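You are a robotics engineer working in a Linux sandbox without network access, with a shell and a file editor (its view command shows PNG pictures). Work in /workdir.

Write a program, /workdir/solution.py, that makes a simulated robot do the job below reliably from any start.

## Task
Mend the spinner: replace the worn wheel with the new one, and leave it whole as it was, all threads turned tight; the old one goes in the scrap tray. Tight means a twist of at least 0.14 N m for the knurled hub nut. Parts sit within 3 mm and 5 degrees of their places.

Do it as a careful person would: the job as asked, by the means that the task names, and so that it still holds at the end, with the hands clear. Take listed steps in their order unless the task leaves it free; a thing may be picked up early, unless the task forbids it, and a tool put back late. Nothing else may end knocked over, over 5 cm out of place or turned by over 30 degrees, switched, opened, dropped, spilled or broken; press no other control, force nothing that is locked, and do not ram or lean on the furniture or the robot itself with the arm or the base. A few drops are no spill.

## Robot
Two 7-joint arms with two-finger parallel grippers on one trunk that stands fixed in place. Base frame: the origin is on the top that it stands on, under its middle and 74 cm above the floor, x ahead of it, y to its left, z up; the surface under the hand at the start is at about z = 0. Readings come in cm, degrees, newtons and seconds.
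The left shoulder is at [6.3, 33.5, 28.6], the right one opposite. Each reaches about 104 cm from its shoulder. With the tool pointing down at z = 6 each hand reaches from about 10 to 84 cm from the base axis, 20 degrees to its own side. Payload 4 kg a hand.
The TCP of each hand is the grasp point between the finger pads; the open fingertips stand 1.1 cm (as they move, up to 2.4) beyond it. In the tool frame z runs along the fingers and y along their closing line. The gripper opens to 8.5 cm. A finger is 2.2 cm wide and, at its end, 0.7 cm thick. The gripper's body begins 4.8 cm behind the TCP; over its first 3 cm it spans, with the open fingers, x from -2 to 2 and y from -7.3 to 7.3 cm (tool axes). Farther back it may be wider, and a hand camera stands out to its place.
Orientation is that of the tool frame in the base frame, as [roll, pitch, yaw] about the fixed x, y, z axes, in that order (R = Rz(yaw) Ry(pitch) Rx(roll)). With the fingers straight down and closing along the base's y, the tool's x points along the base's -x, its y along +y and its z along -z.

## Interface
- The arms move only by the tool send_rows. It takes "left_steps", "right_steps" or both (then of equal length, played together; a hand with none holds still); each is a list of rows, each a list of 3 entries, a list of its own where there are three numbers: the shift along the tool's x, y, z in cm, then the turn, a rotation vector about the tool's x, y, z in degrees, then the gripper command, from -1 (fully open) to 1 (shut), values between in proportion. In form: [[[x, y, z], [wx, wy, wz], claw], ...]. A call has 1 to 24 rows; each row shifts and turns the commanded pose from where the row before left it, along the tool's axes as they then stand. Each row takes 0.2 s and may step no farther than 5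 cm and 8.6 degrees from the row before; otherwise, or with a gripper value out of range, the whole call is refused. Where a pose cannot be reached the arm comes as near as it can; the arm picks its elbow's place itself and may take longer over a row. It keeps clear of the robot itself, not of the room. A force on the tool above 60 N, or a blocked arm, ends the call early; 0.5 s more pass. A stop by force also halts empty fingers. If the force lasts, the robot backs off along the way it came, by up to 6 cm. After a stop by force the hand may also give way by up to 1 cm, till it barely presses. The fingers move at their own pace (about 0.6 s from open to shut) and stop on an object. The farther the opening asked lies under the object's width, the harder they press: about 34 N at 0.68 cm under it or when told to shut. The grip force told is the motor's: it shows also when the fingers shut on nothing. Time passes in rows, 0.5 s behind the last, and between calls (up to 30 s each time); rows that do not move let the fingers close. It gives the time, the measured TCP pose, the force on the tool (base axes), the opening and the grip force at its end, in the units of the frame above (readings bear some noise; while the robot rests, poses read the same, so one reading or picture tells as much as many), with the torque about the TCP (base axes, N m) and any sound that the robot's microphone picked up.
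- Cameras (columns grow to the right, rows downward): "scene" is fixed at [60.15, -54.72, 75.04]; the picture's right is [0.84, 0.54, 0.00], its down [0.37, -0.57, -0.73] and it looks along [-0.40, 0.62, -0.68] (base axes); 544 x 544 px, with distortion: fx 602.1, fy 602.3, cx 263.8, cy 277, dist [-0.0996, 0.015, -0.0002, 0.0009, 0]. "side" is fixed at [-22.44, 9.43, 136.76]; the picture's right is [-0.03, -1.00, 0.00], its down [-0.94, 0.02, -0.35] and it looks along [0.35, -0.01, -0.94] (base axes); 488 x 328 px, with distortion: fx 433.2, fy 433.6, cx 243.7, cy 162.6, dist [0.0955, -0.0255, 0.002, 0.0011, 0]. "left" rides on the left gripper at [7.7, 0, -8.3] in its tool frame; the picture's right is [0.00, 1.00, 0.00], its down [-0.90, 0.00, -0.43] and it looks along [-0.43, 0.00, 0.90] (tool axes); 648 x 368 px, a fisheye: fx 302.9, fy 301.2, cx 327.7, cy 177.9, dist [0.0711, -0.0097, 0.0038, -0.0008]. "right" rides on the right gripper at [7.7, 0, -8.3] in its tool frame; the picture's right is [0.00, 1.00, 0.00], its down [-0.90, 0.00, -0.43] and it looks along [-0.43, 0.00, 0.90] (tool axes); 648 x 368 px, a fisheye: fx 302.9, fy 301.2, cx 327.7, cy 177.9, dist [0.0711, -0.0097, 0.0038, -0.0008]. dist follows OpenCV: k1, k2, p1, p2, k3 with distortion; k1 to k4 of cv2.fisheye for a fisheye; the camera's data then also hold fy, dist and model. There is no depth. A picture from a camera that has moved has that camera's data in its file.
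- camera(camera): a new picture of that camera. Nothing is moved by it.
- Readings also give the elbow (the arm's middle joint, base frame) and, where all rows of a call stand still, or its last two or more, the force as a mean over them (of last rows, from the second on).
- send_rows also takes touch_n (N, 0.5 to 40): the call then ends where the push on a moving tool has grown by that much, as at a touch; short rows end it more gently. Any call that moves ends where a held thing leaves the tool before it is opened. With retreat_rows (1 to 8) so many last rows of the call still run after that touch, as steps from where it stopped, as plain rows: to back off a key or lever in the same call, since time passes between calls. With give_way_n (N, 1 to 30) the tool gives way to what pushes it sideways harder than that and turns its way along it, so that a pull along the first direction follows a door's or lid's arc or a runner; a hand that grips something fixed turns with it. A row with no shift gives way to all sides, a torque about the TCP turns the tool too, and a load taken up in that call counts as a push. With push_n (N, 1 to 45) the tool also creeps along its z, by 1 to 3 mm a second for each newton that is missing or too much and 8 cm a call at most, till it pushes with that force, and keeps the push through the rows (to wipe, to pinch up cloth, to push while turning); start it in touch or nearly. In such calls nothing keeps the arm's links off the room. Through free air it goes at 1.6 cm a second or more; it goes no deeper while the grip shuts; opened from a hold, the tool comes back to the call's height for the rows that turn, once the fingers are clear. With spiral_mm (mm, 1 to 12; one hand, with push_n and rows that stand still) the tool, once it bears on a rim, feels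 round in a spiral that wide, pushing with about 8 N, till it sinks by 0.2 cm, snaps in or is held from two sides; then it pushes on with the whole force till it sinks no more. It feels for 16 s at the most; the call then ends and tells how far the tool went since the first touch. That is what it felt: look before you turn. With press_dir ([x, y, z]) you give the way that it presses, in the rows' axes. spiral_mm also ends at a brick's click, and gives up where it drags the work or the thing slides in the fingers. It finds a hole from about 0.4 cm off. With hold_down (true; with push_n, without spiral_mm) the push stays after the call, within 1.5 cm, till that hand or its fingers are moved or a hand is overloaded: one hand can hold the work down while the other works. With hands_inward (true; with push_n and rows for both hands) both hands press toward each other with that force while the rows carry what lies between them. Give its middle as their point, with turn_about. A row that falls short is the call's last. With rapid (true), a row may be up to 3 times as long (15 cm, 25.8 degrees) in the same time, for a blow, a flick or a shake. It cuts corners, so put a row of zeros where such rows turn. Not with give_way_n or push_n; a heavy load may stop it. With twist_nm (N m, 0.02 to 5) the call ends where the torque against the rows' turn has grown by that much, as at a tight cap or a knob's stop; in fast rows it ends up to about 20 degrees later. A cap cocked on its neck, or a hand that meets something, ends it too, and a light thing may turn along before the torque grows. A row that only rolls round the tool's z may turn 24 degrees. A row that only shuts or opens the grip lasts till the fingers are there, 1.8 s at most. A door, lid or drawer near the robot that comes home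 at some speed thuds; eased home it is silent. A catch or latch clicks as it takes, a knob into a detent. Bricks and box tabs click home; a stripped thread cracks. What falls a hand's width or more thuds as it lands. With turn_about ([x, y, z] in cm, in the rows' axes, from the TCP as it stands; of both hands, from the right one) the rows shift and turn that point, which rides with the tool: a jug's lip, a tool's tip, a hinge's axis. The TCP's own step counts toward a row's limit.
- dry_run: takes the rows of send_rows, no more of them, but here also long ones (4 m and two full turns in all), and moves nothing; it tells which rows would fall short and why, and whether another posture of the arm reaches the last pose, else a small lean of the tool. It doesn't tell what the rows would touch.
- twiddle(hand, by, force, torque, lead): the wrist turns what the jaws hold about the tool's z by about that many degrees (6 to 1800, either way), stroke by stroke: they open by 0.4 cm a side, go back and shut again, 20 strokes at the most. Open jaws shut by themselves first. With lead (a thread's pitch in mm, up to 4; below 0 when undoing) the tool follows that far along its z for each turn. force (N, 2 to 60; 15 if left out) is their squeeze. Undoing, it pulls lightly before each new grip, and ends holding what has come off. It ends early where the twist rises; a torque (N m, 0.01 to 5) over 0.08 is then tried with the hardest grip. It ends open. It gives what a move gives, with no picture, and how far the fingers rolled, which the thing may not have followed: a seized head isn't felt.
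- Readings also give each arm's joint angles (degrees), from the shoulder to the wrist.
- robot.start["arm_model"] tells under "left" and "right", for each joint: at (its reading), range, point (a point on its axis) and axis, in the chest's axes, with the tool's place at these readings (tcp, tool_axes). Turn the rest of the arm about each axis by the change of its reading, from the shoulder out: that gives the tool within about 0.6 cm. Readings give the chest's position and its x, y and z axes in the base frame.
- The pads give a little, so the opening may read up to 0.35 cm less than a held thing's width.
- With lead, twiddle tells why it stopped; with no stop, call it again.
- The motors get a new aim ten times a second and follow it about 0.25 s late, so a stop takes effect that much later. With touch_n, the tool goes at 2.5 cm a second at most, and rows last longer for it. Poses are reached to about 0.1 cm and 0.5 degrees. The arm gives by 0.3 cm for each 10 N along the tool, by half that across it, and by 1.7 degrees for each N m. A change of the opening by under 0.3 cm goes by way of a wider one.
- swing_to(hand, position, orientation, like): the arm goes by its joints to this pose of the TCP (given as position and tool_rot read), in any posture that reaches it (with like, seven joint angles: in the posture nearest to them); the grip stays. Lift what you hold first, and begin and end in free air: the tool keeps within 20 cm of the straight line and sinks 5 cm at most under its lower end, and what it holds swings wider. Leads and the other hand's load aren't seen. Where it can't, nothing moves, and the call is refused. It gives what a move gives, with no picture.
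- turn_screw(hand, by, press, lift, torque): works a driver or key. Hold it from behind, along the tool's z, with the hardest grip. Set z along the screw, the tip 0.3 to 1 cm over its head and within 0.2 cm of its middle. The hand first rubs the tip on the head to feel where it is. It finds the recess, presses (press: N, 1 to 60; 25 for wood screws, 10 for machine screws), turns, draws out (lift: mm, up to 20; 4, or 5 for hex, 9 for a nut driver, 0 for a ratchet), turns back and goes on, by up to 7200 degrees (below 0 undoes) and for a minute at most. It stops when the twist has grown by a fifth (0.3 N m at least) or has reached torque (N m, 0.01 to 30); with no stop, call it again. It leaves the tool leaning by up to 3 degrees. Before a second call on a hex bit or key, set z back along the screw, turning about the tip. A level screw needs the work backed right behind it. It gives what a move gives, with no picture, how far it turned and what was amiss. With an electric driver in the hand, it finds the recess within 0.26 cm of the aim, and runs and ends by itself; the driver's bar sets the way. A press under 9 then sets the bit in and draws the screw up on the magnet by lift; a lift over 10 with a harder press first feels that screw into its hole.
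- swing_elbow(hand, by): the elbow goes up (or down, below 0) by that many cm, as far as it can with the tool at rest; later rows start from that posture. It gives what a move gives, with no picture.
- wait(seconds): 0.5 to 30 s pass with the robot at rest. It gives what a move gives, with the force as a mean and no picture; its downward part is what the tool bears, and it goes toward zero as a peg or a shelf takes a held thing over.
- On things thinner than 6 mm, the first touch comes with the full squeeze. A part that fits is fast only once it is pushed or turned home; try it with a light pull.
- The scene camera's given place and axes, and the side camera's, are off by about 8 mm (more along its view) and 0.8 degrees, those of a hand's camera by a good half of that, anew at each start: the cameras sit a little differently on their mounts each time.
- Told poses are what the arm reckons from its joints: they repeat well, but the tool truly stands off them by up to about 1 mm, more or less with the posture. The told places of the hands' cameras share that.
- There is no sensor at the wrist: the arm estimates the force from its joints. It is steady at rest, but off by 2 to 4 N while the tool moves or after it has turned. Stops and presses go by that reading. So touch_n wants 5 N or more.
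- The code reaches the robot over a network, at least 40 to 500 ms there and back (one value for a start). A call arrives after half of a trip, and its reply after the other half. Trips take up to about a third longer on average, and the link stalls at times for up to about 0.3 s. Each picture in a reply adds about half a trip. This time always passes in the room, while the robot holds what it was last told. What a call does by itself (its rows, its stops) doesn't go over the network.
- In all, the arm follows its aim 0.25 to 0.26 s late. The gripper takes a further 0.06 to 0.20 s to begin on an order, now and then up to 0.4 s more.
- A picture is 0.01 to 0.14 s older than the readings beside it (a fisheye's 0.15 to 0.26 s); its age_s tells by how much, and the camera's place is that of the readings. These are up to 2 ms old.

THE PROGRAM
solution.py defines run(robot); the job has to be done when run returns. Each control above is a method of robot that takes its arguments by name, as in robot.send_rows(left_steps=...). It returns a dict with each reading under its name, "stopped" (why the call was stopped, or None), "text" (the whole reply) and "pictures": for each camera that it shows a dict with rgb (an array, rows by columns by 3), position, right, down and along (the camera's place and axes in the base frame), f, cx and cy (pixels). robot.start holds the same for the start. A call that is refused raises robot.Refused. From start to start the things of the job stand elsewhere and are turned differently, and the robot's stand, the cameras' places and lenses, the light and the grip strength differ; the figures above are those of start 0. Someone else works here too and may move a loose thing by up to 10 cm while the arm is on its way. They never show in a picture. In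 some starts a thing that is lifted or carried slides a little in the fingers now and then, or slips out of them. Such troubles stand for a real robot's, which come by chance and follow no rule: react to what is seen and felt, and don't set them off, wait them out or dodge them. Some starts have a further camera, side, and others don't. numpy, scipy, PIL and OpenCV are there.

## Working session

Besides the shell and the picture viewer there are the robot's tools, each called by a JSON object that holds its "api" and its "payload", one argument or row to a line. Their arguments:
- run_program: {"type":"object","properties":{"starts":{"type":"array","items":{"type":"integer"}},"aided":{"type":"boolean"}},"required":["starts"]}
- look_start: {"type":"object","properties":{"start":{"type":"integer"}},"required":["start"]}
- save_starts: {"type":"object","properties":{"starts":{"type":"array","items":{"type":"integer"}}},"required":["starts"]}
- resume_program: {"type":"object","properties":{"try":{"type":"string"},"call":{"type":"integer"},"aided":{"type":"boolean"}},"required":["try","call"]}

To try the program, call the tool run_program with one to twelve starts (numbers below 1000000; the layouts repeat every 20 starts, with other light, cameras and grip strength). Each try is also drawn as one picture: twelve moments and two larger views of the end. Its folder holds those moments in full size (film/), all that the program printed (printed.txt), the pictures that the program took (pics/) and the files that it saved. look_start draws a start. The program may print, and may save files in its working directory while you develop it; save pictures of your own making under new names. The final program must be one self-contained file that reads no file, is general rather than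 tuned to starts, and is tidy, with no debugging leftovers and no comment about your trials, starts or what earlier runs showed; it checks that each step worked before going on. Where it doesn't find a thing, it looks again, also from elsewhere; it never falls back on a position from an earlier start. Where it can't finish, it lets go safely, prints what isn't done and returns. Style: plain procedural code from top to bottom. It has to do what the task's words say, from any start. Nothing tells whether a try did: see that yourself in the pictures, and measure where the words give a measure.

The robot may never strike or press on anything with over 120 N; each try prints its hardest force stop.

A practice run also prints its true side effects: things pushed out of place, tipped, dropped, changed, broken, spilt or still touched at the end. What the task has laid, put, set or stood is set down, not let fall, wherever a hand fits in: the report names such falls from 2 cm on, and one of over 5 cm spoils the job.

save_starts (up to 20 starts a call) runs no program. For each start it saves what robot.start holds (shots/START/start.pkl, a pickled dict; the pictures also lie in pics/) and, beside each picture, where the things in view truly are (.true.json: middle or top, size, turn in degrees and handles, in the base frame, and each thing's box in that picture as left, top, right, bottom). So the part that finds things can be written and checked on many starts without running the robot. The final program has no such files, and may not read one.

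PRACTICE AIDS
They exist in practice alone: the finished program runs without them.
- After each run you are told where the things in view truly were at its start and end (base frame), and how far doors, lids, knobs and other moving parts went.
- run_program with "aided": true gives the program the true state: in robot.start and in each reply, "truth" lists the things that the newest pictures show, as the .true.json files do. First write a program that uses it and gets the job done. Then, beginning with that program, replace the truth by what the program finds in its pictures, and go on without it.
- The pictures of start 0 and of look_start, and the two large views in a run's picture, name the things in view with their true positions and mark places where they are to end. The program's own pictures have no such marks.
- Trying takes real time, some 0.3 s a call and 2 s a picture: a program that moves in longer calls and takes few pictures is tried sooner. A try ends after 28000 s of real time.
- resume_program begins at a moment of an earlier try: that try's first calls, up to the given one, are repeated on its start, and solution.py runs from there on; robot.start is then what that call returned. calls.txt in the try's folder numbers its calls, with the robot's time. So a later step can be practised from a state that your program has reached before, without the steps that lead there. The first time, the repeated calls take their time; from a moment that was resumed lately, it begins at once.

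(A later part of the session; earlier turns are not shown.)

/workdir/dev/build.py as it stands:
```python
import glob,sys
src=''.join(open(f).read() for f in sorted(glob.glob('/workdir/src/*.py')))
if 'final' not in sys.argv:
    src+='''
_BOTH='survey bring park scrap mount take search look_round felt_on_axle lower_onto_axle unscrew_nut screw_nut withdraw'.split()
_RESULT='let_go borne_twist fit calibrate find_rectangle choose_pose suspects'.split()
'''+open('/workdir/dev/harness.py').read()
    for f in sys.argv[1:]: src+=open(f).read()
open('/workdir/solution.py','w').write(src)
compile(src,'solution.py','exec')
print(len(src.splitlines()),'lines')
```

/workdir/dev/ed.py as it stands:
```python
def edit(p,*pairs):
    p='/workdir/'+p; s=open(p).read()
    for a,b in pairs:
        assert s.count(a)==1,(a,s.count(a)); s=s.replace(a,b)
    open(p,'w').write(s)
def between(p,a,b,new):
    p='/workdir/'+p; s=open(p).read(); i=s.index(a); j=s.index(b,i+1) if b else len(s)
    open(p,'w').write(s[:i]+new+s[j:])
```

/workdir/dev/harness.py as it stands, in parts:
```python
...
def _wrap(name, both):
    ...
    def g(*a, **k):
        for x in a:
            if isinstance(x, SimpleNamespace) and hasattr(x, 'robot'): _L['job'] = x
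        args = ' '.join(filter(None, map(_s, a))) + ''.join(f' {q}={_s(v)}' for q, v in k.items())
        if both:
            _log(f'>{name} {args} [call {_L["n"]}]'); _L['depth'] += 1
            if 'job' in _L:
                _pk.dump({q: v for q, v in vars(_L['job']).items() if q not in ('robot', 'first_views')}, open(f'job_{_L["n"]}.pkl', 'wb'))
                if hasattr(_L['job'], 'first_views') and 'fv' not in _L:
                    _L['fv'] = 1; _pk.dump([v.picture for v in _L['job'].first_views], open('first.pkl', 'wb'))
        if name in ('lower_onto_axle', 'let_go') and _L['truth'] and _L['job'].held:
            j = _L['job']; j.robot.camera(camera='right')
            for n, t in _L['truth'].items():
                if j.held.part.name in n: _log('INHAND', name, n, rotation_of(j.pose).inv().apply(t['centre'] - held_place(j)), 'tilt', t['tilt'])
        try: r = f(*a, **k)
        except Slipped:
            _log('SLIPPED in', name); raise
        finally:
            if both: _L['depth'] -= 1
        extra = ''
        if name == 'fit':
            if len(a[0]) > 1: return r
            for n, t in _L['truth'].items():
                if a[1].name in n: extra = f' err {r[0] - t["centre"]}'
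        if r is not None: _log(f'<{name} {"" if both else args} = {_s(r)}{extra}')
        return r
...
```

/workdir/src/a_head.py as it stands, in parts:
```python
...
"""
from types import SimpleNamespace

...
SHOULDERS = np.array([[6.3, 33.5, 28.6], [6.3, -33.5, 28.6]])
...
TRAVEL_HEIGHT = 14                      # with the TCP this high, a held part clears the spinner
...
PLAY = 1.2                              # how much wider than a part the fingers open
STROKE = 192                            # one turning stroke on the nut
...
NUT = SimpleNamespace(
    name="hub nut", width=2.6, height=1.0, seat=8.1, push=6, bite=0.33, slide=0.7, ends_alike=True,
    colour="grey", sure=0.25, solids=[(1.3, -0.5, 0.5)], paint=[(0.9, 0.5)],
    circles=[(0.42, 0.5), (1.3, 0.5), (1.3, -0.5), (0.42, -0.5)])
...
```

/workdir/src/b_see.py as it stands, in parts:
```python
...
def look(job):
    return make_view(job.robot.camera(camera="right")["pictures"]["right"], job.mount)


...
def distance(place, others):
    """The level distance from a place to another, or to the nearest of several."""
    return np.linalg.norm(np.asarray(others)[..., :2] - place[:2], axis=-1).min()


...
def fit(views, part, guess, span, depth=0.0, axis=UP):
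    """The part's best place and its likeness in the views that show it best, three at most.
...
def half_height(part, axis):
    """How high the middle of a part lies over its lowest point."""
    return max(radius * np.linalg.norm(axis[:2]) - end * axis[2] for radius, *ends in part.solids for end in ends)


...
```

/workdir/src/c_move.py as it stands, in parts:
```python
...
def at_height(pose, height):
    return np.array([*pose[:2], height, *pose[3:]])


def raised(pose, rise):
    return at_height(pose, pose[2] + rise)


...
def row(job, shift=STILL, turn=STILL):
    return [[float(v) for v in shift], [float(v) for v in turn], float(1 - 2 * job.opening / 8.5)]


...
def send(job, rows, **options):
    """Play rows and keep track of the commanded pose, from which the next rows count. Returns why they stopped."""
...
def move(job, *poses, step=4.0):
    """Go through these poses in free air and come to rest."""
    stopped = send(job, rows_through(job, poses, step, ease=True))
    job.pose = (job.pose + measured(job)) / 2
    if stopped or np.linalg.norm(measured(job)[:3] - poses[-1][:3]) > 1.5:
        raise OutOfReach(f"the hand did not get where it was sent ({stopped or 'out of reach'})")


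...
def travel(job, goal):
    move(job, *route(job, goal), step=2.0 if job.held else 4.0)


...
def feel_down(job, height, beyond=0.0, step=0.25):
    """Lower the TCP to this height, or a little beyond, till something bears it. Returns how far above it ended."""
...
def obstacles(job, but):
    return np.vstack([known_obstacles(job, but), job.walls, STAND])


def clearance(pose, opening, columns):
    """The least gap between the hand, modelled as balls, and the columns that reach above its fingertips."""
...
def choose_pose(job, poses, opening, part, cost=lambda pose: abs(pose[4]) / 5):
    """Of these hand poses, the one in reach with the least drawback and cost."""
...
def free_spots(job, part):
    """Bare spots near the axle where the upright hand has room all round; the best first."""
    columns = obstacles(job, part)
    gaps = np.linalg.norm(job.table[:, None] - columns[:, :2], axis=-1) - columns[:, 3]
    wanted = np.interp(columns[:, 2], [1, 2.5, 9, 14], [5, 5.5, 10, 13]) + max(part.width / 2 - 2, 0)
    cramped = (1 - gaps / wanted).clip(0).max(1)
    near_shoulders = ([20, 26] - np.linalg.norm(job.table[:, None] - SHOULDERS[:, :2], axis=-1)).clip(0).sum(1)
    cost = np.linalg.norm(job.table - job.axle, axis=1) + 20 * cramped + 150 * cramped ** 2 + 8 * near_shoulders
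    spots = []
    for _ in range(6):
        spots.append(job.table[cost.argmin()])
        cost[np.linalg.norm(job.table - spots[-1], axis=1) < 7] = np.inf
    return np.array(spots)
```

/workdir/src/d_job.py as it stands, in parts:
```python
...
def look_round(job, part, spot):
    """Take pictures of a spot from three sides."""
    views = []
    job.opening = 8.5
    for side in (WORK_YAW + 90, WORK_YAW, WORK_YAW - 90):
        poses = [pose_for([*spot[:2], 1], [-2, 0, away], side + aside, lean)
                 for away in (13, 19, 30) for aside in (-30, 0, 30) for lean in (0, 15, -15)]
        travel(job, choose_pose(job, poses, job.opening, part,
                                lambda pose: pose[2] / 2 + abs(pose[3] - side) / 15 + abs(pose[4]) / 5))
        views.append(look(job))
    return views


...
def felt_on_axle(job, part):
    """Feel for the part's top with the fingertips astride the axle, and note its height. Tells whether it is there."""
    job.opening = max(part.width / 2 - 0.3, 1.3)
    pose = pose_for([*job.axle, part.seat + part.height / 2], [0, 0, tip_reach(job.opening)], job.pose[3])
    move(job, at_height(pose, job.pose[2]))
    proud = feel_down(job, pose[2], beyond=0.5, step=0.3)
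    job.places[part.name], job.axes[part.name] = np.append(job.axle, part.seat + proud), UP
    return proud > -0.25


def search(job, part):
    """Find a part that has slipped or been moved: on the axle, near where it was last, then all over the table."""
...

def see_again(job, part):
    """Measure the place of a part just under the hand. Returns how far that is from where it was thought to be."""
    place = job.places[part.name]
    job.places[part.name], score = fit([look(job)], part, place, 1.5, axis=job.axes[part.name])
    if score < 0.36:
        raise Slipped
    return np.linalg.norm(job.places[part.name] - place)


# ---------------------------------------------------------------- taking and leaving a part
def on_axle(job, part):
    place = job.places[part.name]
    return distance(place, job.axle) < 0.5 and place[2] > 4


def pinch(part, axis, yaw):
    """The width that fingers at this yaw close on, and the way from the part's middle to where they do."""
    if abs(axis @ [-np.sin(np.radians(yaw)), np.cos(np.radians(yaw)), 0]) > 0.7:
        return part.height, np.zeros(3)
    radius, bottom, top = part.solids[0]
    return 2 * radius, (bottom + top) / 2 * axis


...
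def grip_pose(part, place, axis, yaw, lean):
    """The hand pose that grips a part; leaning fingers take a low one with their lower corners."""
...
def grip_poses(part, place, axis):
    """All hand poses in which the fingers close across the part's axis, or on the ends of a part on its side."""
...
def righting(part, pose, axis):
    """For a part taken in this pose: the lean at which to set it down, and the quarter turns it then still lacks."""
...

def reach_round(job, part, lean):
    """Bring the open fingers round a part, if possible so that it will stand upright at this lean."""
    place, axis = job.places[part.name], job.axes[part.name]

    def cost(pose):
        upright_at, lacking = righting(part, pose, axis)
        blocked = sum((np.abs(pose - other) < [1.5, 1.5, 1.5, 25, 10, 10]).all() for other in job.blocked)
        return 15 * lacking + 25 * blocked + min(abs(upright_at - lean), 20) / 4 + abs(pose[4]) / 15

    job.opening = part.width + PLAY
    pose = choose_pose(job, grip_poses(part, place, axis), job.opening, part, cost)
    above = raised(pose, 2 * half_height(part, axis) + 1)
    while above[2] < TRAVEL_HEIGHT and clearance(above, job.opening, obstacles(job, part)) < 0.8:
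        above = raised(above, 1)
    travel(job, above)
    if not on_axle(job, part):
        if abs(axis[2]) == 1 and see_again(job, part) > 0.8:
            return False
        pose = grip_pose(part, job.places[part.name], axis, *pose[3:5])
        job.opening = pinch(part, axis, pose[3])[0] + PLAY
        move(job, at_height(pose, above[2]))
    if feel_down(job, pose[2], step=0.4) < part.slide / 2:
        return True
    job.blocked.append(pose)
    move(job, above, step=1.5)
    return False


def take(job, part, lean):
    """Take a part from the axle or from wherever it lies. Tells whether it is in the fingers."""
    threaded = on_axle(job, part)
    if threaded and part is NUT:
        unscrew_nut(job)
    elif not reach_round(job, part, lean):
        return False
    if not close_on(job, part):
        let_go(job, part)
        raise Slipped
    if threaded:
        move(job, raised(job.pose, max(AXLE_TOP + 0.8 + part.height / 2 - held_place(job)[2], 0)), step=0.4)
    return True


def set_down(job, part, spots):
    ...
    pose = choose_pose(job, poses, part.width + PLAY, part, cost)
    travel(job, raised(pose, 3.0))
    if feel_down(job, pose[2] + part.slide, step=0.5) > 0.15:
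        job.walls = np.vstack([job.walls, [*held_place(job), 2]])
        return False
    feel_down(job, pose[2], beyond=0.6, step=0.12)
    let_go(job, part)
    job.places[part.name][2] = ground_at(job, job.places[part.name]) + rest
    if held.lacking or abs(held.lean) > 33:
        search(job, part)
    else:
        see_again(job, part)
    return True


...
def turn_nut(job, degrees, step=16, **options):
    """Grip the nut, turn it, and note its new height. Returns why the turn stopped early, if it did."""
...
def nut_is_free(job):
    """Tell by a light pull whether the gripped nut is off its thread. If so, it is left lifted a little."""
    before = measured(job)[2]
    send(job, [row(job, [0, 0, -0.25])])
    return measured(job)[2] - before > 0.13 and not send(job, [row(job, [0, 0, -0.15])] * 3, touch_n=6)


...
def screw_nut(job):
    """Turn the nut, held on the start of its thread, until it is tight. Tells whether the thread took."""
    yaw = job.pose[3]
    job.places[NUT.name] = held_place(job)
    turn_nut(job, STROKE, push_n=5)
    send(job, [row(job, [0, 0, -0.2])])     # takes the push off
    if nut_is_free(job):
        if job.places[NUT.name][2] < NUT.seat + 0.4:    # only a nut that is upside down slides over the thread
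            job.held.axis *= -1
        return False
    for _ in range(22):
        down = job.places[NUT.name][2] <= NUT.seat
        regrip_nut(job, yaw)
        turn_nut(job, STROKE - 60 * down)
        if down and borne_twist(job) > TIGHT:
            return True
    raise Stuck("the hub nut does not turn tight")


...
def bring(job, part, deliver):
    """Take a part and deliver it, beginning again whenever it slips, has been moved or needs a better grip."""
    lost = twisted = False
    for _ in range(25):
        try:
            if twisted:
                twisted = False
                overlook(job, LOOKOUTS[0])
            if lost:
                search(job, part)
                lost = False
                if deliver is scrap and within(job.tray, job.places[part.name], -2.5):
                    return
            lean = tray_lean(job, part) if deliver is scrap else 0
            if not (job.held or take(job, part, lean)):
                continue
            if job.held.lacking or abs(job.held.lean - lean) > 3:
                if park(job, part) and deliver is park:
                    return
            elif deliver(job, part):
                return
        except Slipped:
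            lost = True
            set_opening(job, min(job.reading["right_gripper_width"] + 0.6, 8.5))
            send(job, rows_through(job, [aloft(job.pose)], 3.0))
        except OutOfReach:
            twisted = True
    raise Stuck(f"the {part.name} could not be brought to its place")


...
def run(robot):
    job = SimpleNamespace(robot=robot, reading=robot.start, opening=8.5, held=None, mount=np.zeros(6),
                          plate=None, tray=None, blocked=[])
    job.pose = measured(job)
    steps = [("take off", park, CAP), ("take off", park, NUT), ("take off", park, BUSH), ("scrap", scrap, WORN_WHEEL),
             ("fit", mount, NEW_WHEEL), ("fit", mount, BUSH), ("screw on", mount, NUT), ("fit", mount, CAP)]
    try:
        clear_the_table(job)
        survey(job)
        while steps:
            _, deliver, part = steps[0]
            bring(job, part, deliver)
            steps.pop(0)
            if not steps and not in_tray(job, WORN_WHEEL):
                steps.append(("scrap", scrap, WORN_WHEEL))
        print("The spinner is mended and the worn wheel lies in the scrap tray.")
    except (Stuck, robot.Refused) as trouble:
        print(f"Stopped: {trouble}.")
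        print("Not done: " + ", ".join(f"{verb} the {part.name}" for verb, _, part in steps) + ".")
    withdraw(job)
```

```bash
cd /workdir && python - <<'E'
exec(open('dev/ed.py').read())
edit('src/a_head.py',("from types import","from contextlib import suppress\nfrom types import"))
edit('src/d_job.py',
("""        travel(job, choose_pose(job, poses, job.opening, part,
                                lambda pose: pose[2] / 2 + abs(pose[3] - side) / 15 + abs(pose[4]) / 5))
""","""        with suppress(OutOfReach):
            travel(job, choose_pose(job, poses, job.opening, part,
                                    lambda pose: pose[2] / 2 + abs(pose[3] - side) / 15 + abs(pose[4]) / 5))
"""),('from three sides."""','from three sides, as far as the hand gets round it."""'),
("    move(job, at_height(pose, job.pose[2]))\n    proud","    move(job, at_height(pose, job.pose[2]), at_height(pose, min(job.pose[2], TRAVEL_HEIGHT)))\n    proud"),
("""    send(job, [row(job, [0, 0, -0.2])])     # takes the push off
    if nut_is_free(job):
        if job.places[NUT.name][2] < NUT.seat + 0.4:    # only a nut that is upside down slides over the thread
            job.held.axis *= -1
        return False
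""","""    send(job, [row(job, [0, 0, -0.3])])     # takes the push off
    if nut_is_free(job):
        return False
"""),
("""    turn_nut(job, STROKE, push_n=5)
""","""    if job.places[NUT.name][2] < NUT.seat + 0.35:   # only a nut that is upside down slides over the thread
        job.held.axis *= -1
        return False
    turn_nut(job, STROKE, push_n=5)
"""),
("plate=None, tray=None, blocked=[])","plate=None, tray=None)"),
("    lost = twisted = False\n","    job.tried, lost, twisted = [], False, False\n"),
("""    if held.lacking or abs(held.lean) > 33:
        search(job, part)
    else:
        see_again(job, part)
""","""    if held.lacking or abs(held.lean) > 33 or not see_again(job, part):
        search(job, part)
"""))
between('src/d_job.py','def see_again','# ----','''def see_again(job, part):
    """Measure the place of a part just under the hand. Tells whether it was seen there."""
    place, score = fit([look(job)], part, job.places[part.name], 1.5, axis=job.axes[part.name])
    if score > 0.36:
        job.places[part.name] = place
    return score > 0.36


''')
between('src/d_job.py','def reach_round','def take','''def reach_round(job, part, lean):
    """Bring the open fingers round a part, if possible in a new way and so that it will stand upright at this lean."""
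    place, axis = job.places[part.name], job.axes[part.name]

    def cost(pose):
        upright_at, lacking = righting(part, pose, axis)
        tries = sum((np.abs(pose - other) < [1.5, 1.5, 1.5, 25, 10, 10]).all() for other in job.tried)
        return 15 * lacking + 12 * tries + min(abs(upright_at - lean), 20) / 4 + abs(pose[4]) / 15

    job.opening = part.width + PLAY
    pose = choose_pose(job, grip_poses(part, place, axis), job.opening, part, cost)
    job.tried.append(pose)
    above = raised(pose, 2 * half_height(part, axis) + 1)
    while above[2] < TRAVEL_HEIGHT and clearance(above, job.opening, obstacles(job, part)) < 0.8:
        above = raised(above, 1)
    travel(job, above)
    if not on_axle(job, part):
        if abs(axis[2]) == 1 and not see_again(job, part) and len(job.tried) == 1:
            raise Slipped
        if distance(place, job.places[part.name]) > 0.8:
            return False
        pose = grip_pose(part, job.places[part.name], axis, *pose[3:5])
        job.opening = pinch(part, axis, pose[3])[0] + PLAY
        move(job, at_height(pose, above[2]))
    if feel_down(job, pose[2], step=0.4) < part.slide / 2:
        return True
    move(job, above, step=1.5)
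    return False


''')
edit('src/c_move.py',("""    near_shoulders = ([20, 26] - np.linalg.norm(job.table[:, None] - SHOULDERS[:, :2], axis=-1)).clip(0).sum(1)
    cost = np.linalg.norm(job.table - job.axle, axis=1) + 20 * cramped + 150 * cramped ** 2 + 8 * near_shoulders
""","""    reaches = np.linalg.norm(job.table[:, None] - SHOULDERS[:, :2], axis=-1)
    awkward = np.abs(reaches - reaches.clip([20, 26], [np.inf, 62])).sum(1)
    cost = np.linalg.norm(job.table - job.axle, axis=1) + 20 * cramped + 150 * cramped ** 2 + 8 * awkward
"""))
edit('dev/harness.py',("            if len(a[0]) > 1: return r\n","            if len(a[0]) > 1 or a[3] in (0.1, 0.3): return r\n"),("if r is not None: _log","if r is not None and name != 'look_round': _log"))
E
python dev/undef.py; python dev/build.py
```

```text
undefined set() unused {'__getattr__', '__init__', '_resume'}
1137 lines
```

{"api": "run_program", "payload": {
  "starts": [40,41,42,43,44,45,46,47,48,49,50,51],
  "aided": true
}}

```text
start 40: the program ran to its end; ended at 589 s after 320 calls; force stops 0; side effects: none; picture: runs/023_start40/film.png
truly, at the start (base frame, cm): new wheel middle [15.9, 26.0, 1.0], turned 94.0 degrees; hub cap middle [17.0, 7.0, 8.0], turned -90.0 degrees; worn wheel middle [17.0, 7.0, 5.8], turned -90.0 degrees; scrap tray top [22.0, -20.0, 0.4], turned -90.0 degrees; leaflet middle [51.2, -1.1, 13.3], turned -91.0 degrees; scrap tray middle [22.0, -20.0, 1.3], turned -90.0 degrees
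truly, at the end (base frame, cm): new wheel middle [15.9, 26.0, 1.0], turned 94.0 degrees; brass axle bush middle [17.0, 7.0, 6.7], turned -99.0 degrees; knurled hub nut middle [19.3, 2.6, 1.5], turned 16.0 degrees; hub cap middle [20.0, 18.0, 1.1], turned -90.0 degrees; worn wheel middle [17.0, 7.0, 5.8], turned -102.0 degrees; scrap tray top [22.0, -20.0, 0.4], turned -90.0 degrees; scrap tray middle [22.0, -20.0, 1.3], turned -90.0 degrees; leaflet middle [51.2, -1.1, 13.3], turned -91.0 degrees
Stopped: the hub nut could not be brought to its place.
Not done: take off the hub nut, take off the bush, scrap the worn wheel, fit the new wheel, fit the bush, screw on the hub nut, fit the hub cap.
sim 588.5 real 488 calls 320

start 41: the program ran to its end; ended at 601 s after 244 calls; force stops 0; side effects: none; picture: runs/023_start41/film.png
truly, at the start (base frame, cm): new wheel middle [10.3, 12.6, 1.0], turned 4.0 degrees; hub cap middle [22.0, -3.0, 8.0], turned -90.0 degrees; worn wheel middle [22.0, -3.0, 5.8], turned -90.0 degrees; scrap tray top [27.0, -30.0, 0.4], turned -90.0 degrees; leaflet middle [55.0, -2.7, 13.3], turned -86.0 degrees; scrap tray middle [27.0, -30.0, 1.3], turned -90.0 degrees
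truly, at the end (base frame, cm): new wheel middle [22.0, -3.0, 5.8], turned 4.0 degrees; hub cap middle [22.0, -3.0, 8.0], turned -105.0 degrees; worn wheel middle [26.9, -29.7, 1.4], turned -119.0 degrees; scrap tray top [27.0, -30.0, 0.4], turned -90.0 degrees; leaflet middle [55.0, -2.7, 13.3], turned -86.0 degrees
The spinner is mended and the worn wheel lies in the scrap tray.
sim 599.9 real 474 calls 244

start 42: the program ran to its end; ended at 1056 s after 441 calls; force stops 0; side effects: none; picture: runs/023_start42/film.png
truly, at the start (base frame, cm): new wheel middle [22.1, 25.8, 1.0], turned -63.0 degrees; hub cap middle [22.0, 12.0, 8.0], turned -90.0 degrees; worn wheel middle [22.0, 12.0, 5.8], turned -90.0 degrees; scrap tray top [27.0, -15.0, 0.4], turned -90.0 degrees; leaflet middle [55.4, 19.5, 13.3], turned -86.0 degrees; scrap tray middle [27.0, -15.0, 1.3], turned -90.0 degrees
truly, at the end (base frame, cm): new wheel middle [22.0, 12.0, 5.8], turned -62.0 degrees; hub cap middle [22.0, 12.0, 8.0], turned -90.0 degrees; worn wheel middle [27.0, -14.9, 1.4], turned 86.0 degrees; scrap tray top [27.0, -15.1, 0.4], turned -90.0 degrees; scrap tray middle [27.0, -15.1, 1.3], turned -90.0 degrees; leaflet middle [55.4, 19.5, 13.3], turned -86.0 degrees
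The spinner is mended and the worn wheel lies in the scrap tray.
sim 1055.6 real 906 calls 441

start 43: the program ran to its end; ended at 557 s after 242 calls; force stops 0; side effects: none; picture: runs/023_start43/film.png
truly, at the start (base frame, cm): new wheel middle [28.6, 22.3, 1.0], turned -83.0 degrees; hub cap middle [22.0, 2.0, 8.0], turned -90.0 degrees; worn wheel middle [22.0, 2.0, 5.8], turned -90.0 degrees; scrap tray top [27.0, -25.0, 0.4], turned -90.0 degrees; leaflet middle [49.4, -3.2, 13.3], turned -105.0 degrees; scrap tray middle [27.0, -25.0, 1.3], turned -90.0 degrees
truly, at the end (base frame, cm): new wheel middle [22.0, 2.0, 5.8], turned -84.0 degrees; hub cap middle [22.0, 2.0, 8.0], turned -89.0 degrees; worn wheel middle [27.2, -25.1, 1.4], turned -176.0 degrees; scrap tray top [27.0, -25.0, 0.4], turned -90.0 degrees; leaflet middle [49.4, -3.2, 13.3], turned -105.0 degrees
The spinner is mended and the worn wheel lies in the scrap tray.
sim 556.8 real 454 calls 242

start 44: the program ran to its end; ended at 671 s after 287 calls; force stops 0; side effects: none; picture: runs/023_start44/film.png
truly, at the start (base frame, cm): new wheel middle [29.6, 29.5, 1.0], turned -128.0 degrees; hub cap middle [27.0, 7.0, 8.0], turned -90.0 degrees; worn wheel middle [27.0, 7.0, 5.8], turned -90.0 degrees; scrap tray top [32.0, -20.0, 0.4], turned -90.0 degrees; leaflet middle [56.0, 18.5, 13.3], turned -84.0 degrees; scrap tray middle [32.0, -20.0, 1.3], turned -90.0 degrees
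truly, at the end (base frame, cm): new wheel middle [27.0, 7.0, 5.8], turned -129.0 degrees; hub cap middle [27.0, 7.0, 8.0], turned -90.0 degrees; worn wheel middle [32.0, -19.8, 1.4], turned -120.0 degrees; scrap tray top [32.0, -20.0, 0.4], turned -90.0 degrees; leaflet middle [56.0, 18.5, 13.3], turned -84.0 degrees; scrap tray middle [32.0, -20.0, 1.3], turned -90.0 degrees
The spinner is mended and the worn wheel lies in the scrap tray.
sim 670.1 real 559 calls 287

start 45: the program ran to its end; ended at 548 s after 241 calls; force stops 0; side effects: none; picture: runs/023_start45/film.png
truly, at the start (base frame, cm): new wheel middle [15.0, 12.5, 1.0], turned -134.0 degrees; hub cap middle [27.0, 12.0, 8.0], turned -90.0 degrees; worn wheel middle [27.0, 12.0, 5.8], turned -90.0 degrees; scrap tray top [32.0, -15.0, 0.4], turned -90.0 degrees; leaflet middle [54.2, 21.2, 13.3], turned -93.0 degrees; scrap tray middle [32.0, -15.0, 1.3], turned -90.0 degrees
truly, at the end (base frame, cm): new wheel middle [27.0, 12.0, 5.8], turned -133.0 degrees; hub cap middle [27.0, 12.0, 8.0], turned -90.0 degrees; worn wheel middle [32.2, -14.9, 1.4], turned -120.0 degrees; scrap tray top [32.0, -15.0, 0.4], turned -90.0 degrees; scrap tray middle [32.0, -15.0, 1.3], turned -90.0 degrees; leaflet middle [54.2, 21.2, 13.3], turned -93.0 degrees
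The spinner is mended and the worn wheel lies in the scrap tray.
sim 547.2 real 434 calls 241

start 46: the program ran to its end; ended at 616 s after 244 calls; force stops 0; side effects: none; picture: runs/023_start46/film.png
truly, at the start (base frame, cm): new wheel middle [24.0, 22.1, 1.0], turned -63.0 degrees; hub cap middle [22.0, 2.0, 8.0], turned -90.0 degrees; worn wheel middle [22.0, 2.0, 5.8], turned -90.0 degrees; scrap tray top [27.0, -25.0, 0.4], turned -90.0 degrees; leaflet middle [55.6, -9.6, 13.3], turned -88.0 degrees; scrap tray middle [27.0, -25.0, 1.3], turned -90.0 degrees
truly, at the end (base frame, cm): new wheel middle [22.0, 2.0, 5.8], turned -64.0 degrees; hub cap middle [22.0, 2.0, 8.0], turned -89.0 degrees; worn wheel middle [27.1, -24.8, 1.4], turned -119.0 degrees; scrap tray top [27.0, -25.0, 0.4], turned -90.0 degrees; leaflet middle [55.6, -9.6, 13.3], turned -88.0 degrees
The spinner is mended and the worn wheel lies in the scrap tray.
sim 614.8 real 491 calls 244

start 47: the program ran to its end; ended at 518 s after 245 calls; force stops 0; side effects: none; picture: runs/023_start47/film.png
truly, at the start (base frame, cm): new wheel middle [26.6, -0.6, 1.0], turned -144.0 degrees; hub cap middle [27.0, 12.0, 8.0], turned -90.0 degrees; worn wheel middle [27.0, 12.0, 5.8], turned -90.0 degrees; scrap tray top [32.0, -15.0, 0.4], turned -90.0 degrees; scrap tray middle [32.0, -15.0, 1.3], turned -90.0 degrees; leaflet middle [53.9, 12.3, 13.3], turned -103.0 degrees
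truly, at the end (base frame, cm): new wheel middle [27.0, 12.0, 5.8], turned -144.0 degrees; hub cap middle [27.0, 12.0, 8.0], turned -90.0 degrees; worn wheel middle [31.9, -15.1, 1.4], turned -120.0 degrees; scrap tray top [32.0, -15.0, 0.4], turned -90.0 degrees; leaflet middle [53.9, 12.3, 13.3], turned -103.0 degrees; scrap tray middle [32.0, -15.0, 1.3], turned -90.0 degrees
The spinner is mended and the worn wheel lies in the scrap tray.
sim 518.0 real 428 calls 245

start 48: the program ran to its end; ended at 687 s after 306 calls; force stops 0; side effects: none; picture: runs/023_start48/film.png
truly, at the start (base frame, cm): new wheel middle [16.8, -14.9, 1.0], turned 62.0 degrees; hub cap middle [17.0, -3.0, 8.0], turned -90.0 degrees; worn wheel middle [17.0, -3.0, 5.8], turned -90.0 degrees; scrap tray top [22.0, -30.0, 0.4], turned -90.0 degrees; leaflet middle [46.0, 4.0, 13.3], turned -96.0 degrees; scrap tray middle [22.0, -30.0, 1.3], turned -90.0 degrees
truly, at the end (base frame, cm): new wheel middle [17.0, -3.0, 5.8], turned -85.0 degrees; hub cap middle [17.0, -3.0, 8.0], turned -90.0 degrees; worn wheel middle [22.0, -30.0, 1.4], turned -120.0 degrees; scrap tray top [22.0, -30.0, 0.4], turned -90.0 degrees; leaflet middle [46.0, 4.0, 13.3], turned -96.0 degrees
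The spinner is mended and the worn wheel lies in the scrap tray.
sim 687.3 real 609 calls 306

start 49: the program ran to its end; ended at 573 s after 261 calls; force stops 0; side effects: none; picture: runs/023_start49/film.png
truly, at the start (base frame, cm): new wheel middle [11.1, 21.4, 1.0], turned 59.0 degrees; hub cap middle [17.0, 7.0, 8.0], turned -90.0 degrees; worn wheel middle [17.0, 7.0, 5.8], turned -90.0 degrees; scrap tray top [22.0, -20.0, 0.4], turned -90.0 degrees; leaflet middle [45.3, 18.9, 13.3], turned -79.0 degrees; scrap tray middle [22.0, -20.0, 1.3], turned -90.0 degrees
truly, at the end (base frame, cm): new wheel middle [17.0, 7.0, 5.8], turned 15.0 degrees; hub cap middle [17.0, 7.0, 8.0], turned -90.0 degrees; worn wheel middle [22.1, -19.9, 1.4], turned -120.0 degrees; scrap tray top [22.0, -20.0, 0.4], turned -90.0 degrees; leaflet middle [45.3, 18.9, 13.3], turned -79.0 degrees; scrap tray middle [22.0, -20.0, 1.3], turned -90.0 degrees
The spinner is mended and the worn wheel lies in the scrap tray.
sim 572.8 real 455 calls 261

start 50: the program ran to its end; ended at 529 s after 257 calls; force stops 0; side effects: none; picture: runs/023_start50/film.png
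truly, at the start (base frame, cm): new wheel middle [31.4, 28.3, 1.0], turned -15.0 degrees; hub cap middle [27.0, 7.0, 8.0], turned -90.0 degrees; worn wheel middle [27.0, 7.0, 5.8], turned -90.0 degrees; scrap tray top [32.0, -20.0, 0.4], turned -90.0 degrees; leaflet middle [54.3, 14.0, 13.3], turned -87.0 degrees; scrap tray middle [32.0, -20.0, 1.3], turned -90.0 degrees
truly, at the end (base frame, cm): new wheel middle [27.0, 7.0, 5.8], turned -16.0 degrees; hub cap middle [27.0, 7.0, 8.0], turned -90.0 degrees; worn wheel middle [31.9, -19.7, 1.4], turned -120.0 degrees; scrap tray top [32.0, -20.0, 0.4], turned -90.0 degrees; leaflet middle [54.3, 14.0, 13.3], turned -87.0 degrees; scrap tray middle [32.0, -20.0, 1.3], turned -90.0 degrees
The spinner is mended and the worn wheel lies in the scrap tray.
sim 529.0 real 425 calls 257

start 51: the program ran to its end; ended at 595 s after 251 calls; force stops 0; side effects: none; picture: runs/023_start51/film.png
truly, at the start (base frame, cm): new wheel middle [15.7, 16.6, 1.0], turned -105.0 degrees; hub cap middle [17.0, 2.0, 8.0], turned -90.0 degrees; worn wheel middle [17.0, 2.0, 5.8], turned -90.0 degrees; scrap tray top [22.0, -25.0, 0.4], turned -90.0 degrees; leaflet middle [41.7, 4.3, 13.3], turned -89.0 degrees; scrap tray middle [22.0, -25.0, 1.3], turned -90.0 degrees
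truly, at the end (base frame, cm): new wheel middle [17.0, 2.0, 5.8], turned -121.0 degrees; hub cap middle [17.0, 2.0, 8.0], turned -89.0 degrees; worn wheel middle [21.9, -24.8, 1.4], turned -120.0 degrees; scrap tray top [22.0, -25.0, 0.4], turned -90.0 degrees; leaflet middle [41.7, 4.3, 13.3], turned -89.0 degrees
The spinner is mended and the worn wheel lies in the scrap tray.
sim 594.6 real 488 calls 251
```

{"api": "run_program", "payload": {
  "starts": [52,53,54,55,56,57,58,59,3,5,8,10],
  "aided": true
}}

```text
start 52: the program ran to its end; ended at 531 s after 242 calls; force stops 0; side effects: none; picture: runs/024_start52/film.png
truly, at the start (base frame, cm): new wheel middle [24.7, 22.8, 1.0], turned -77.0 degrees; hub cap middle [22.0, 2.0, 8.0], turned -90.0 degrees; worn wheel middle [22.0, 2.0, 5.8], turned -90.0 degrees; scrap tray top [27.0, -25.0, 0.4], turned -90.0 degrees; leaflet middle [49.0, -10.7, 13.3], turned -93.0 degrees; scrap tray middle [27.0, -25.0, 1.3], turned -90.0 degrees
truly, at the end (base frame, cm): new wheel middle [22.0, 2.0, 5.8], turned -76.0 degrees; hub cap middle [22.0, 2.0, 8.0], turned -90.0 degrees; worn wheel middle [27.0, -24.7, 1.4], turned -105.0 degrees; scrap tray top [27.0, -25.0, 0.4], turned -90.0 degrees; leaflet middle [49.0, -10.7, 13.3], turned -93.0 degrees
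The spinner is mended and the worn wheel lies in the scrap tray.
sim 530.9 real 466 calls 242

start 53: the program ran to its end; ended at 531 s after 247 calls; force stops 0; side effects: none; picture: runs/024_start53/film.png
truly, at the start (base frame, cm): new wheel middle [20.2, 19.1, 1.0], turned -129.0 degrees; hub cap middle [27.0, 7.0, 8.0], turned -90.0 degrees; worn wheel middle [27.0, 7.0, 5.8], turned -90.0 degrees; scrap tray top [32.0, -20.0, 0.4], turned -90.0 degrees; leaflet middle [51.8, 8.8, 13.3], turned -86.0 degrees; scrap tray middle [32.0, -20.0, 1.3], turned -90.0 degrees
truly, at the end (base frame, cm): new wheel middle [27.0, 7.0, 5.8], turned -129.0 degrees; hub cap middle [27.0, 7.0, 8.0], turned -90.0 degrees; worn wheel middle [31.9, -19.6, 1.4], turned -119.0 degrees; scrap tray top [32.0, -20.0, 0.4], turned -90.0 degrees; leaflet middle [51.8, 8.8, 13.3], turned -86.0 degrees; scrap tray middle [32.0, -20.0, 1.3], turned -90.0 degrees
The spinner is mended and the worn wheel lies in the scrap tray.
sim 530.6 real 460 calls 247

start 54: the program ran to its end; ended at 916 s after 409 calls; force stops 0; side effects: none; picture: runs/024_start54/film.png
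truly, at the start (base frame, cm): new wheel middle [13.3, 23.9, 1.0], turned 47.0 degrees; hub cap middle [22.0, 2.0, 8.0], turned -90.0 degrees; worn wheel middle [22.0, 2.0, 5.8], turned -90.0 degrees; scrap tray top [27.0, -25.0, 0.4], turned -90.0 degrees; leaflet middle [48.5, 7.5, 13.3], turned -98.0 degrees; scrap tray middle [27.0, -25.0, 1.3], turned -90.0 degrees
truly, at the end (base frame, cm): new wheel middle [22.0, 2.0, 5.8], turned 121.0 degrees; hub cap middle [22.0, 2.0, 8.0], turned -90.0 degrees; worn wheel middle [27.2, -25.0, 1.4], turned -119.0 degrees; scrap tray top [27.0, -25.0, 0.4], turned -90.0 degrees; leaflet middle [48.5, 7.5, 13.3], turned -98.0 degrees
The spinner is mended and the worn wheel lies in the scrap tray.
sim 915.3 real 810 calls 409

start 55: the program ran to its end; ended at 627 s after 287 calls; force stops 0; side effects: none; picture: runs/024_start55/film.png
truly, at the start (base frame, cm): new wheel middle [18.4, 16.8, 1.0], turned 38.0 degrees; hub cap middle [27.0, 7.0, 8.0], turned -90.0 degrees; worn wheel middle [27.0, 7.0, 5.8], turned -90.0 degrees; scrap tray top [32.0, -20.0, 0.4], turned -90.0 degrees; scrap tray middle [32.0, -20.0, 1.3], turned -90.0 degrees; leaflet middle [57.9, 3.6, 13.3], turned -90.0 degrees
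truly, at the end (base frame, cm): new wheel middle [27.0, 7.0, 5.8], turned 117.0 degrees; hub cap middle [27.0, 7.0, 8.0], turned -90.0 degrees; worn wheel middle [32.1, -19.6, 1.4], turned -119.0 degrees; scrap tray top [32.0, -20.0, 0.4], turned -90.0 degrees; leaflet middle [57.9, 3.6, 13.3], turned -90.0 degrees; scrap tray middle [32.0, -20.0, 1.3], turned -90.0 degrees
The spinner is mended and the worn wheel lies in the scrap tray.
sim 626.7 real 552 calls 287

start 56: the program ran to its end; ended at 640 s after 287 calls; force stops 0; side effects: none; picture: runs/024_start56/film.png
truly, at the start (base frame, cm): new wheel middle [3.4, 12.9, 1.0], turned -20.0 degrees; hub cap middle [27.0, 7.0, 8.0], turned -90.0 degrees; worn wheel middle [27.0, 7.0, 5.8], turned -90.0 degrees; scrap tray top [32.0, -20.0, 0.4], turned -90.0 degrees; leaflet middle [57.0, -4.2, 13.3], turned -86.0 degrees; scrap tray middle [32.0, -20.0, 1.3], turned -90.0 degrees
truly, at the end (base frame, cm): new wheel middle [27.0, 7.0, 5.8], turned 159.0 degrees; hub cap middle [27.0, 7.0, 8.0], turned -90.0 degrees; worn wheel middle [32.2, -19.7, 1.4], turned -119.0 degrees; scrap tray top [32.0, -20.0, 0.4], turned -90.0 degrees; leaflet middle [57.0, -4.2, 13.3], turned -86.0 degrees; scrap tray middle [32.0, -20.0, 1.3], turned -90.0 degrees
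The spinner is mended and the worn wheel lies in the scrap tray.
sim 640.0 real 558 calls 287

start 57: the program ran to its end; ended at 560 s after 247 calls; force stops 0; side effects: none; picture: runs/024_start57/film.png
truly, at the start (base frame, cm): new wheel middle [26.0, 14.8, 1.0], turned -32.0 degrees; hub cap middle [27.0, 2.0, 8.0], turned -90.0 degrees; worn wheel middle [27.0, 2.0, 5.8], turned -90.0 degrees; scrap tray top [32.0, -25.0, 0.4], turned -90.0 degrees; scrap tray middle [32.0, -25.0, 1.3], turned -90.0 degrees; leaflet middle [57.3, 14.4, 13.3], turned -80.0 degrees
truly, at the end (base frame, cm): new wheel middle [27.0, 2.0, 5.8], turned -62.0 degrees; hub cap middle [27.0, 2.0, 8.0], turned -120.0 degrees; worn wheel middle [32.3, -24.7, 1.4], turned -150.0 degrees; scrap tray top [32.0, -25.0, 0.4], turned -90.0 degrees; leaflet middle [57.3, 14.4, 13.3], turned -80.0 degrees
The spinner is mended and the worn wheel lies in the scrap tray.
sim 560.1 real 475 calls 247

start 58: the program ran to its end; ended at 582 s after 264 calls; force stops 0; side effects: none; picture: runs/024_start58/film.png
truly, at the start (base frame, cm): new wheel middle [20.6, 32.2, 1.0], turned -35.0 degrees; hub cap middle [27.0, 17.0, 8.0], turned -90.0 degrees; worn wheel middle [27.0, 17.0, 5.8], turned -90.0 degrees; scrap tray top [32.0, -10.0, 0.4], turned -90.0 degrees; scrap tray middle [32.0, -10.0, 1.3], turned -90.0 degrees; leaflet middle [58.3, 24.8, 13.3], turned -91.0 degrees
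truly, at the end (base frame, cm): new wheel middle [27.0, 17.0, 5.8], turned -110.0 degrees; hub cap middle [27.0, 17.0, 8.0], turned -90.0 degrees; worn wheel middle [32.0, -10.1, 1.4], turned -149.0 degrees; scrap tray top [32.0, -10.0, 0.4], turned -90.0 degrees; scrap tray middle [32.0, -10.0, 1.3], turned -90.0 degrees
The spinner is mended and the worn wheel lies in the scrap tray.
sim 581.5 real 485 calls 264

start 59: the program ran to its end; ended at 422 s after 169 calls; force stops 0; side effects: none; picture: runs/024_start59/film.png
truly, at the start (base frame, cm): new wheel middle [32.2, 23.3, 1.0], turned 136.0 degrees; hub cap middle [22.0, 2.0, 8.0], turned -90.0 degrees; worn wheel middle [22.0, 2.0, 5.8], turned -90.0 degrees; scrap tray top [27.0, -25.0, 0.4], turned -90.0 degrees; leaflet middle [49.9, 7.8, 13.3], turned -89.0 degrees; scrap tray middle [27.0, -25.0, 1.3], turned -90.0 degrees
truly, at the end (base frame, cm): new wheel middle [32.2, 23.3, 1.0], turned 136.0 degrees; hub cap middle [20.0, -9.1, 1.1], turned -90.0 degrees; worn wheel middle [22.0, 2.0, 5.8], turned -90.0 degrees; scrap tray top [27.0, -25.0, 0.4], turned -90.0 degrees; scrap tray middle [27.0, -25.0, 1.3], turned -90.0 degrees; leaflet middle [49.9, 7.8, 13.3], turned -89.0 degrees
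Stopped: the hub nut cannot be found.
Not done: take off the hub nut, take off the bush, scrap the worn wheel, fit the new wheel, fit the bush, screw on the hub nut, fit the hub cap.
sim 421.7 real 400 calls 169

start 3: the program ran to its end; ended at 545 s after 245 calls; force stops 0; side effects: none; picture: runs/024_start3/film.png
truly, at the start (base frame, cm): new wheel middle [28.5, 22.3, 1.0], turned -83.0 degrees; hub cap middle [22.0, 2.0, 8.0], turned -90.0 degrees; worn wheel middle [22.0, 2.0, 5.8], turned -90.0 degrees; scrap tray top [27.0, -25.0, 0.4], turned -90.0 degrees; leaflet middle [49.4, -3.2, 13.3], turned -105.0 degrees; scrap tray middle [27.0, -25.0, 1.3], turned -90.0 degrees
truly, at the end (base frame, cm): new wheel middle [22.0, 2.1, 5.8], turned -83.0 degrees; hub cap middle [22.0, 2.0, 8.0], turned -90.0 degrees; worn wheel middle [26.9, -24.6, 1.4], turned -176.0 degrees; scrap tray top [27.0, -25.0, 0.4], turned -90.0 degrees; leaflet middle [49.4, -3.2, 13.3], turned -105.0 degrees
The spinner is mended and the worn wheel lies in the scrap tray.
sim 544.4 real 477 calls 245

start 5: the program ran to its end; ended at 627 s after 290 calls; force stops 0; side effects: none; picture: runs/024_start5/film.png
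truly, at the start (base frame, cm): new wheel middle [15.0, 12.4, 1.0], turned -134.0 degrees; hub cap middle [27.0, 12.0, 8.0], turned -90.0 degrees; worn wheel middle [27.0, 12.0, 5.8], turned -90.0 degrees; scrap tray top [32.0, -15.0, 0.4], turned -90.0 degrees; leaflet middle [54.2, 21.1, 13.3], turned -93.0 degrees; scrap tray middle [32.0, -15.0, 1.3], turned -90.0 degrees
truly, at the end (base frame, cm): new wheel middle [27.0, 12.0, 5.8], turned -133.0 degrees; hub cap middle [27.0, 12.0, 8.0], turned -90.0 degrees; worn wheel middle [32.1, -14.9, 1.4], turned -119.0 degrees; scrap tray top [32.0, -15.0, 0.4], turned -90.0 degrees; scrap tray middle [32.0, -15.0, 1.3], turned -90.0 degrees; leaflet middle [54.2, 21.1, 13.3], turned -93.0 degrees
The spinner is mended and the worn wheel lies in the scrap tray.
sim 626.8 real 556 calls 290

start 8: the program ran to its end; ended at 557 s after 263 calls; force stops 0; side effects: none; picture: runs/024_start8/film.png
truly, at the start (base frame, cm): new wheel middle [16.8, -14.9, 1.0], turned 62.0 degrees; hub cap middle [17.0, -3.0, 8.0], turned -90.0 degrees; worn wheel middle [17.0, -3.0, 5.8], turned -90.0 degrees; scrap tray top [22.0, -30.0, 0.4], turned -90.0 degrees; leaflet middle [46.0, 4.0, 13.3], turned -96.0 degrees; scrap tray middle [22.0, -30.0, 1.3], turned -90.0 degrees
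truly, at the end (base frame, cm): new wheel middle [17.0, -3.0, 5.8], turned 62.0 degrees; hub cap middle [17.0, -3.0, 8.0], turned -90.0 degrees; worn wheel middle [21.8, -29.9, 1.4], turned -135.0 degrees; scrap tray top [22.0, -30.0, 0.4], turned -90.0 degrees; leaflet middle [46.0, 4.0, 13.3], turned -96.0 degrees
The spinner is mended and the worn wheel lies in the scrap tray.
sim 556.6 real 487 calls 263

start 10: the program ran to its end; ended at 540 s after 262 calls; force stops 0; side effects: none; picture: runs/024_start10/film.png
truly, at the start (base frame, cm): new wheel middle [31.4, 28.3, 1.0], turned -15.0 degrees; hub cap middle [27.0, 7.0, 8.0], turned -90.0 degrees; worn wheel middle [27.0, 7.0, 5.8], turned -90.0 degrees; scrap tray top [32.0, -20.0, 0.4], turned -90.0 degrees; leaflet middle [54.3, 14.0, 13.3], turned -87.0 degrees; scrap tray middle [32.0, -20.0, 1.3], turned -90.0 degrees
truly, at the end (base frame, cm): new wheel middle [27.0, 7.0, 5.8], turned -15.0 degrees; hub cap middle [27.0, 7.0, 8.0], turned -90.0 degrees; worn wheel middle [32.0, -19.8, 1.4], turned -120.0 degrees; scrap tray top [32.0, -20.0, 0.4], turned -90.0 degrees; leaflet middle [54.3, 14.0, 13.3], turned -87.0 degrees; scrap tray middle [32.0, -20.0, 1.3], turned -90.0 degrees
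The spinner is mended and the worn wheel lies in the scrap tray.
sim 539.9 real 461 calls 262
```

```bash
cd /workdir && cat > dev/e <<'E'
#!/bin/bash
/workdir/dev/ev "$@" | sed -E 's/ look@[0-9]+//g; s/ spiral@[0-9]+/ sp/g; s/( take@[0-9]+)( take@[0-9]+){2,}/\1…/g' | grep -vE '\] (sp ?)+$' | sed -z 's/\n *\[hub nut mount\] tw/ tw/g' | cut -c1-600
E
chmod +x dev/e; dev/e 023 024
```

```text
== 023_start40 
   [hub nut park] DROP@81 sear@83 (0.404 [19.2 2.6 1.5] [0. 0. 1.]) take@94 sear@100 (0.448 [19.2 2.6 1.5] [0. 0. 1.]) take@111…
== 023_start41 
   [hub nut park] let[-0.1,0.0,0.3]t0@85  tw0.32
== 023_start42 
   [bush park] DROP@94 sear@96 (0.675 [14.8 14.7 1.0] [0.6 0.6 0.4 ]) take@107 let[0.0,-0.1,-0.0]t90@119 sear@121 (0.563 [26.0 -2.9 1.1] [ 0.7 -0.7 0.0]) take@130 let[0.0,-0.0,0.1]t90@141 sear@143 (0.589 [16.0 -8.9 1.1] [ 0.0 1. -0.0]) take@152 sear@166 (0.930 [12.0 13.9 0.9] [0. 0. 1.]) 
   [worn wheel scrap] DROP@184 sear@186 (0.810 [18.7 -5.8 1.0] [-0.0 -0.0 1. ]) (0.822 [18.7 -5.8 1.0] [-0.0 -0.0 1. ]) take@208 let[0.2,-0.0,0.5]t0@222 
   [bush mount] DROP@254 sear@256 (0.614 [12.6 18.2 1.2] [ 0.0 1. -0.0]) take@267 park@272 let[-0.0,0.0,0.2]t90@279 sear@281 (0.506 [11.9 13.8 1.1] [-1. 0.0 -0.0]) take@290 park@295 sear@303 (0.931 [12.1 13.8 0.9] [-0.0 0.0 1. ]) take@312 
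   [hub nut mount] DROP@335 sear@337 (0.650 [29.8 23.0 0.5] [0. 0. 1.]) take@346 tw0.35
== 023_start43 
   [worn wheel scrap] let[0.3,-0.1,0.4]t0@112  tw0.48
== 023_start44 
   [new wheel mount] park@125 take@133 
   [hub nut mount] sear@172 (0.578 [10.1 16.3 0.6] [0. 0. 1.]) (0.523 [10.1 16.3 0.6] [0. 0. 1.]) take@192 tw0.38
== 023_start45  tw0.34
== 023_start46  tw0.38
== 023_start47  tw0.40
== 023_start48 
   [new wheel mount] park@124 sear@132 (0.988 [12.0 13.8 1.0] [0. 0. 1.]) take@142 DROP@149 sear@151 (0.975 [10.9 15.7 1.1 ] [0. 0. 1.]) take@160 
   [hub nut mount] sear@199 (0.611 [31.0 8.0 0.6] [0. 0. 1.]) take@208 sp tw0.26
== 023_start49 
   [new wheel mount] park@124 take@133  tw0.40
== 023_start50 
   [new wheel mount] park@125 take@133  tw0.40
== 023_start51  tw0.52
== 024_start3 
   [worn wheel scrap] let[0.2,-0.0,0.4]t1@113  tw0.29
== 024_start5 
   [bush mount] sp take@154 sear@162 take@164 sp 
   [hub nut mount] sear@186 (0.538 [23.4 29.3 0.5] [0. 0. 1.]) take@195 tw0.39
== 024_start8 
   [new wheel mount] park@128 take@137  tw0.38
== 024_start10 
   [new wheel mount] park@124 take@132  tw0.31
== 024_start52  tw0.61
== 024_start53  tw0.52
== 024_start54 
   [new wheel mount] park@125 take@133 
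   [bush mount] DROP@156 sear@158 (0.432 [19.1 -8.6 0.9] [ 0.0 -0.1 -0.9]) take@167 sear@178 (0.440 [19.0 -8.6 1.0] [ 0.0 -0.2 -0.9]) take@187 sear@196 (0.554 [19.2 -8.9 1.2 ] [0.9 0.2 0.0]) take@205 park@210 let[-0.0,0.0,0.1]t90@216 sear@218 (0.556 [17.5 -9.4 1.2] [ 0.7 -0.6 0.0]) take@228 park@234 let[0.1,0.0,0.1]t90@240 sear@242 (0.572 [17.4 -9.6 1.2] [ 0.7 -0.7 0.0]) take@251 park@256 let[-0.1,-0.0,0.1]t90@262 sear@264 (0.584 [17.9 -8.9 1.2] [ 0.7 -0.7 0.0]) take@274 park@280 sear@288 (0.832 [27.2 12.8 1.0] [-0.0 0.0 1. ]) take@297 sp  tw0.43
== 024_start55 
   [new wheel mount] sear@123 (0.956 [11.6 22.6 1.1] [0. 0. 1.]) (1.003 [11.6 22.6 1.1] [0. 0. 1.]) take@145 park@151 take@160 sp  tw0.34
== 024_start56 
   [new wheel mount] DROP@127 sear@129 (0.973 [5.4 6.3 1.0] [0. 0. 1.]) take@138 park@145 take@154 
   [hub nut mount] low[0.0,0.0,0.3]t0@195 sp tw0.36
== 024_start57  tw0.35
== 024_start58 
   [new wheel mount] park@124 take@133 sp  tw0.46
== 024_start59 
   [hub nut park] DROP@81 sear@83 (0.208 [19.3 -7.2 0.9] [ 0.4 -0.9 0. ]) ) (0.239 [39.3 14.9 2.4] [-0.0 -1. 0.0]) ) ) (0.136 [33.0 6.5 1.2] [-0.9 -0.1 0.0]) ) )
```

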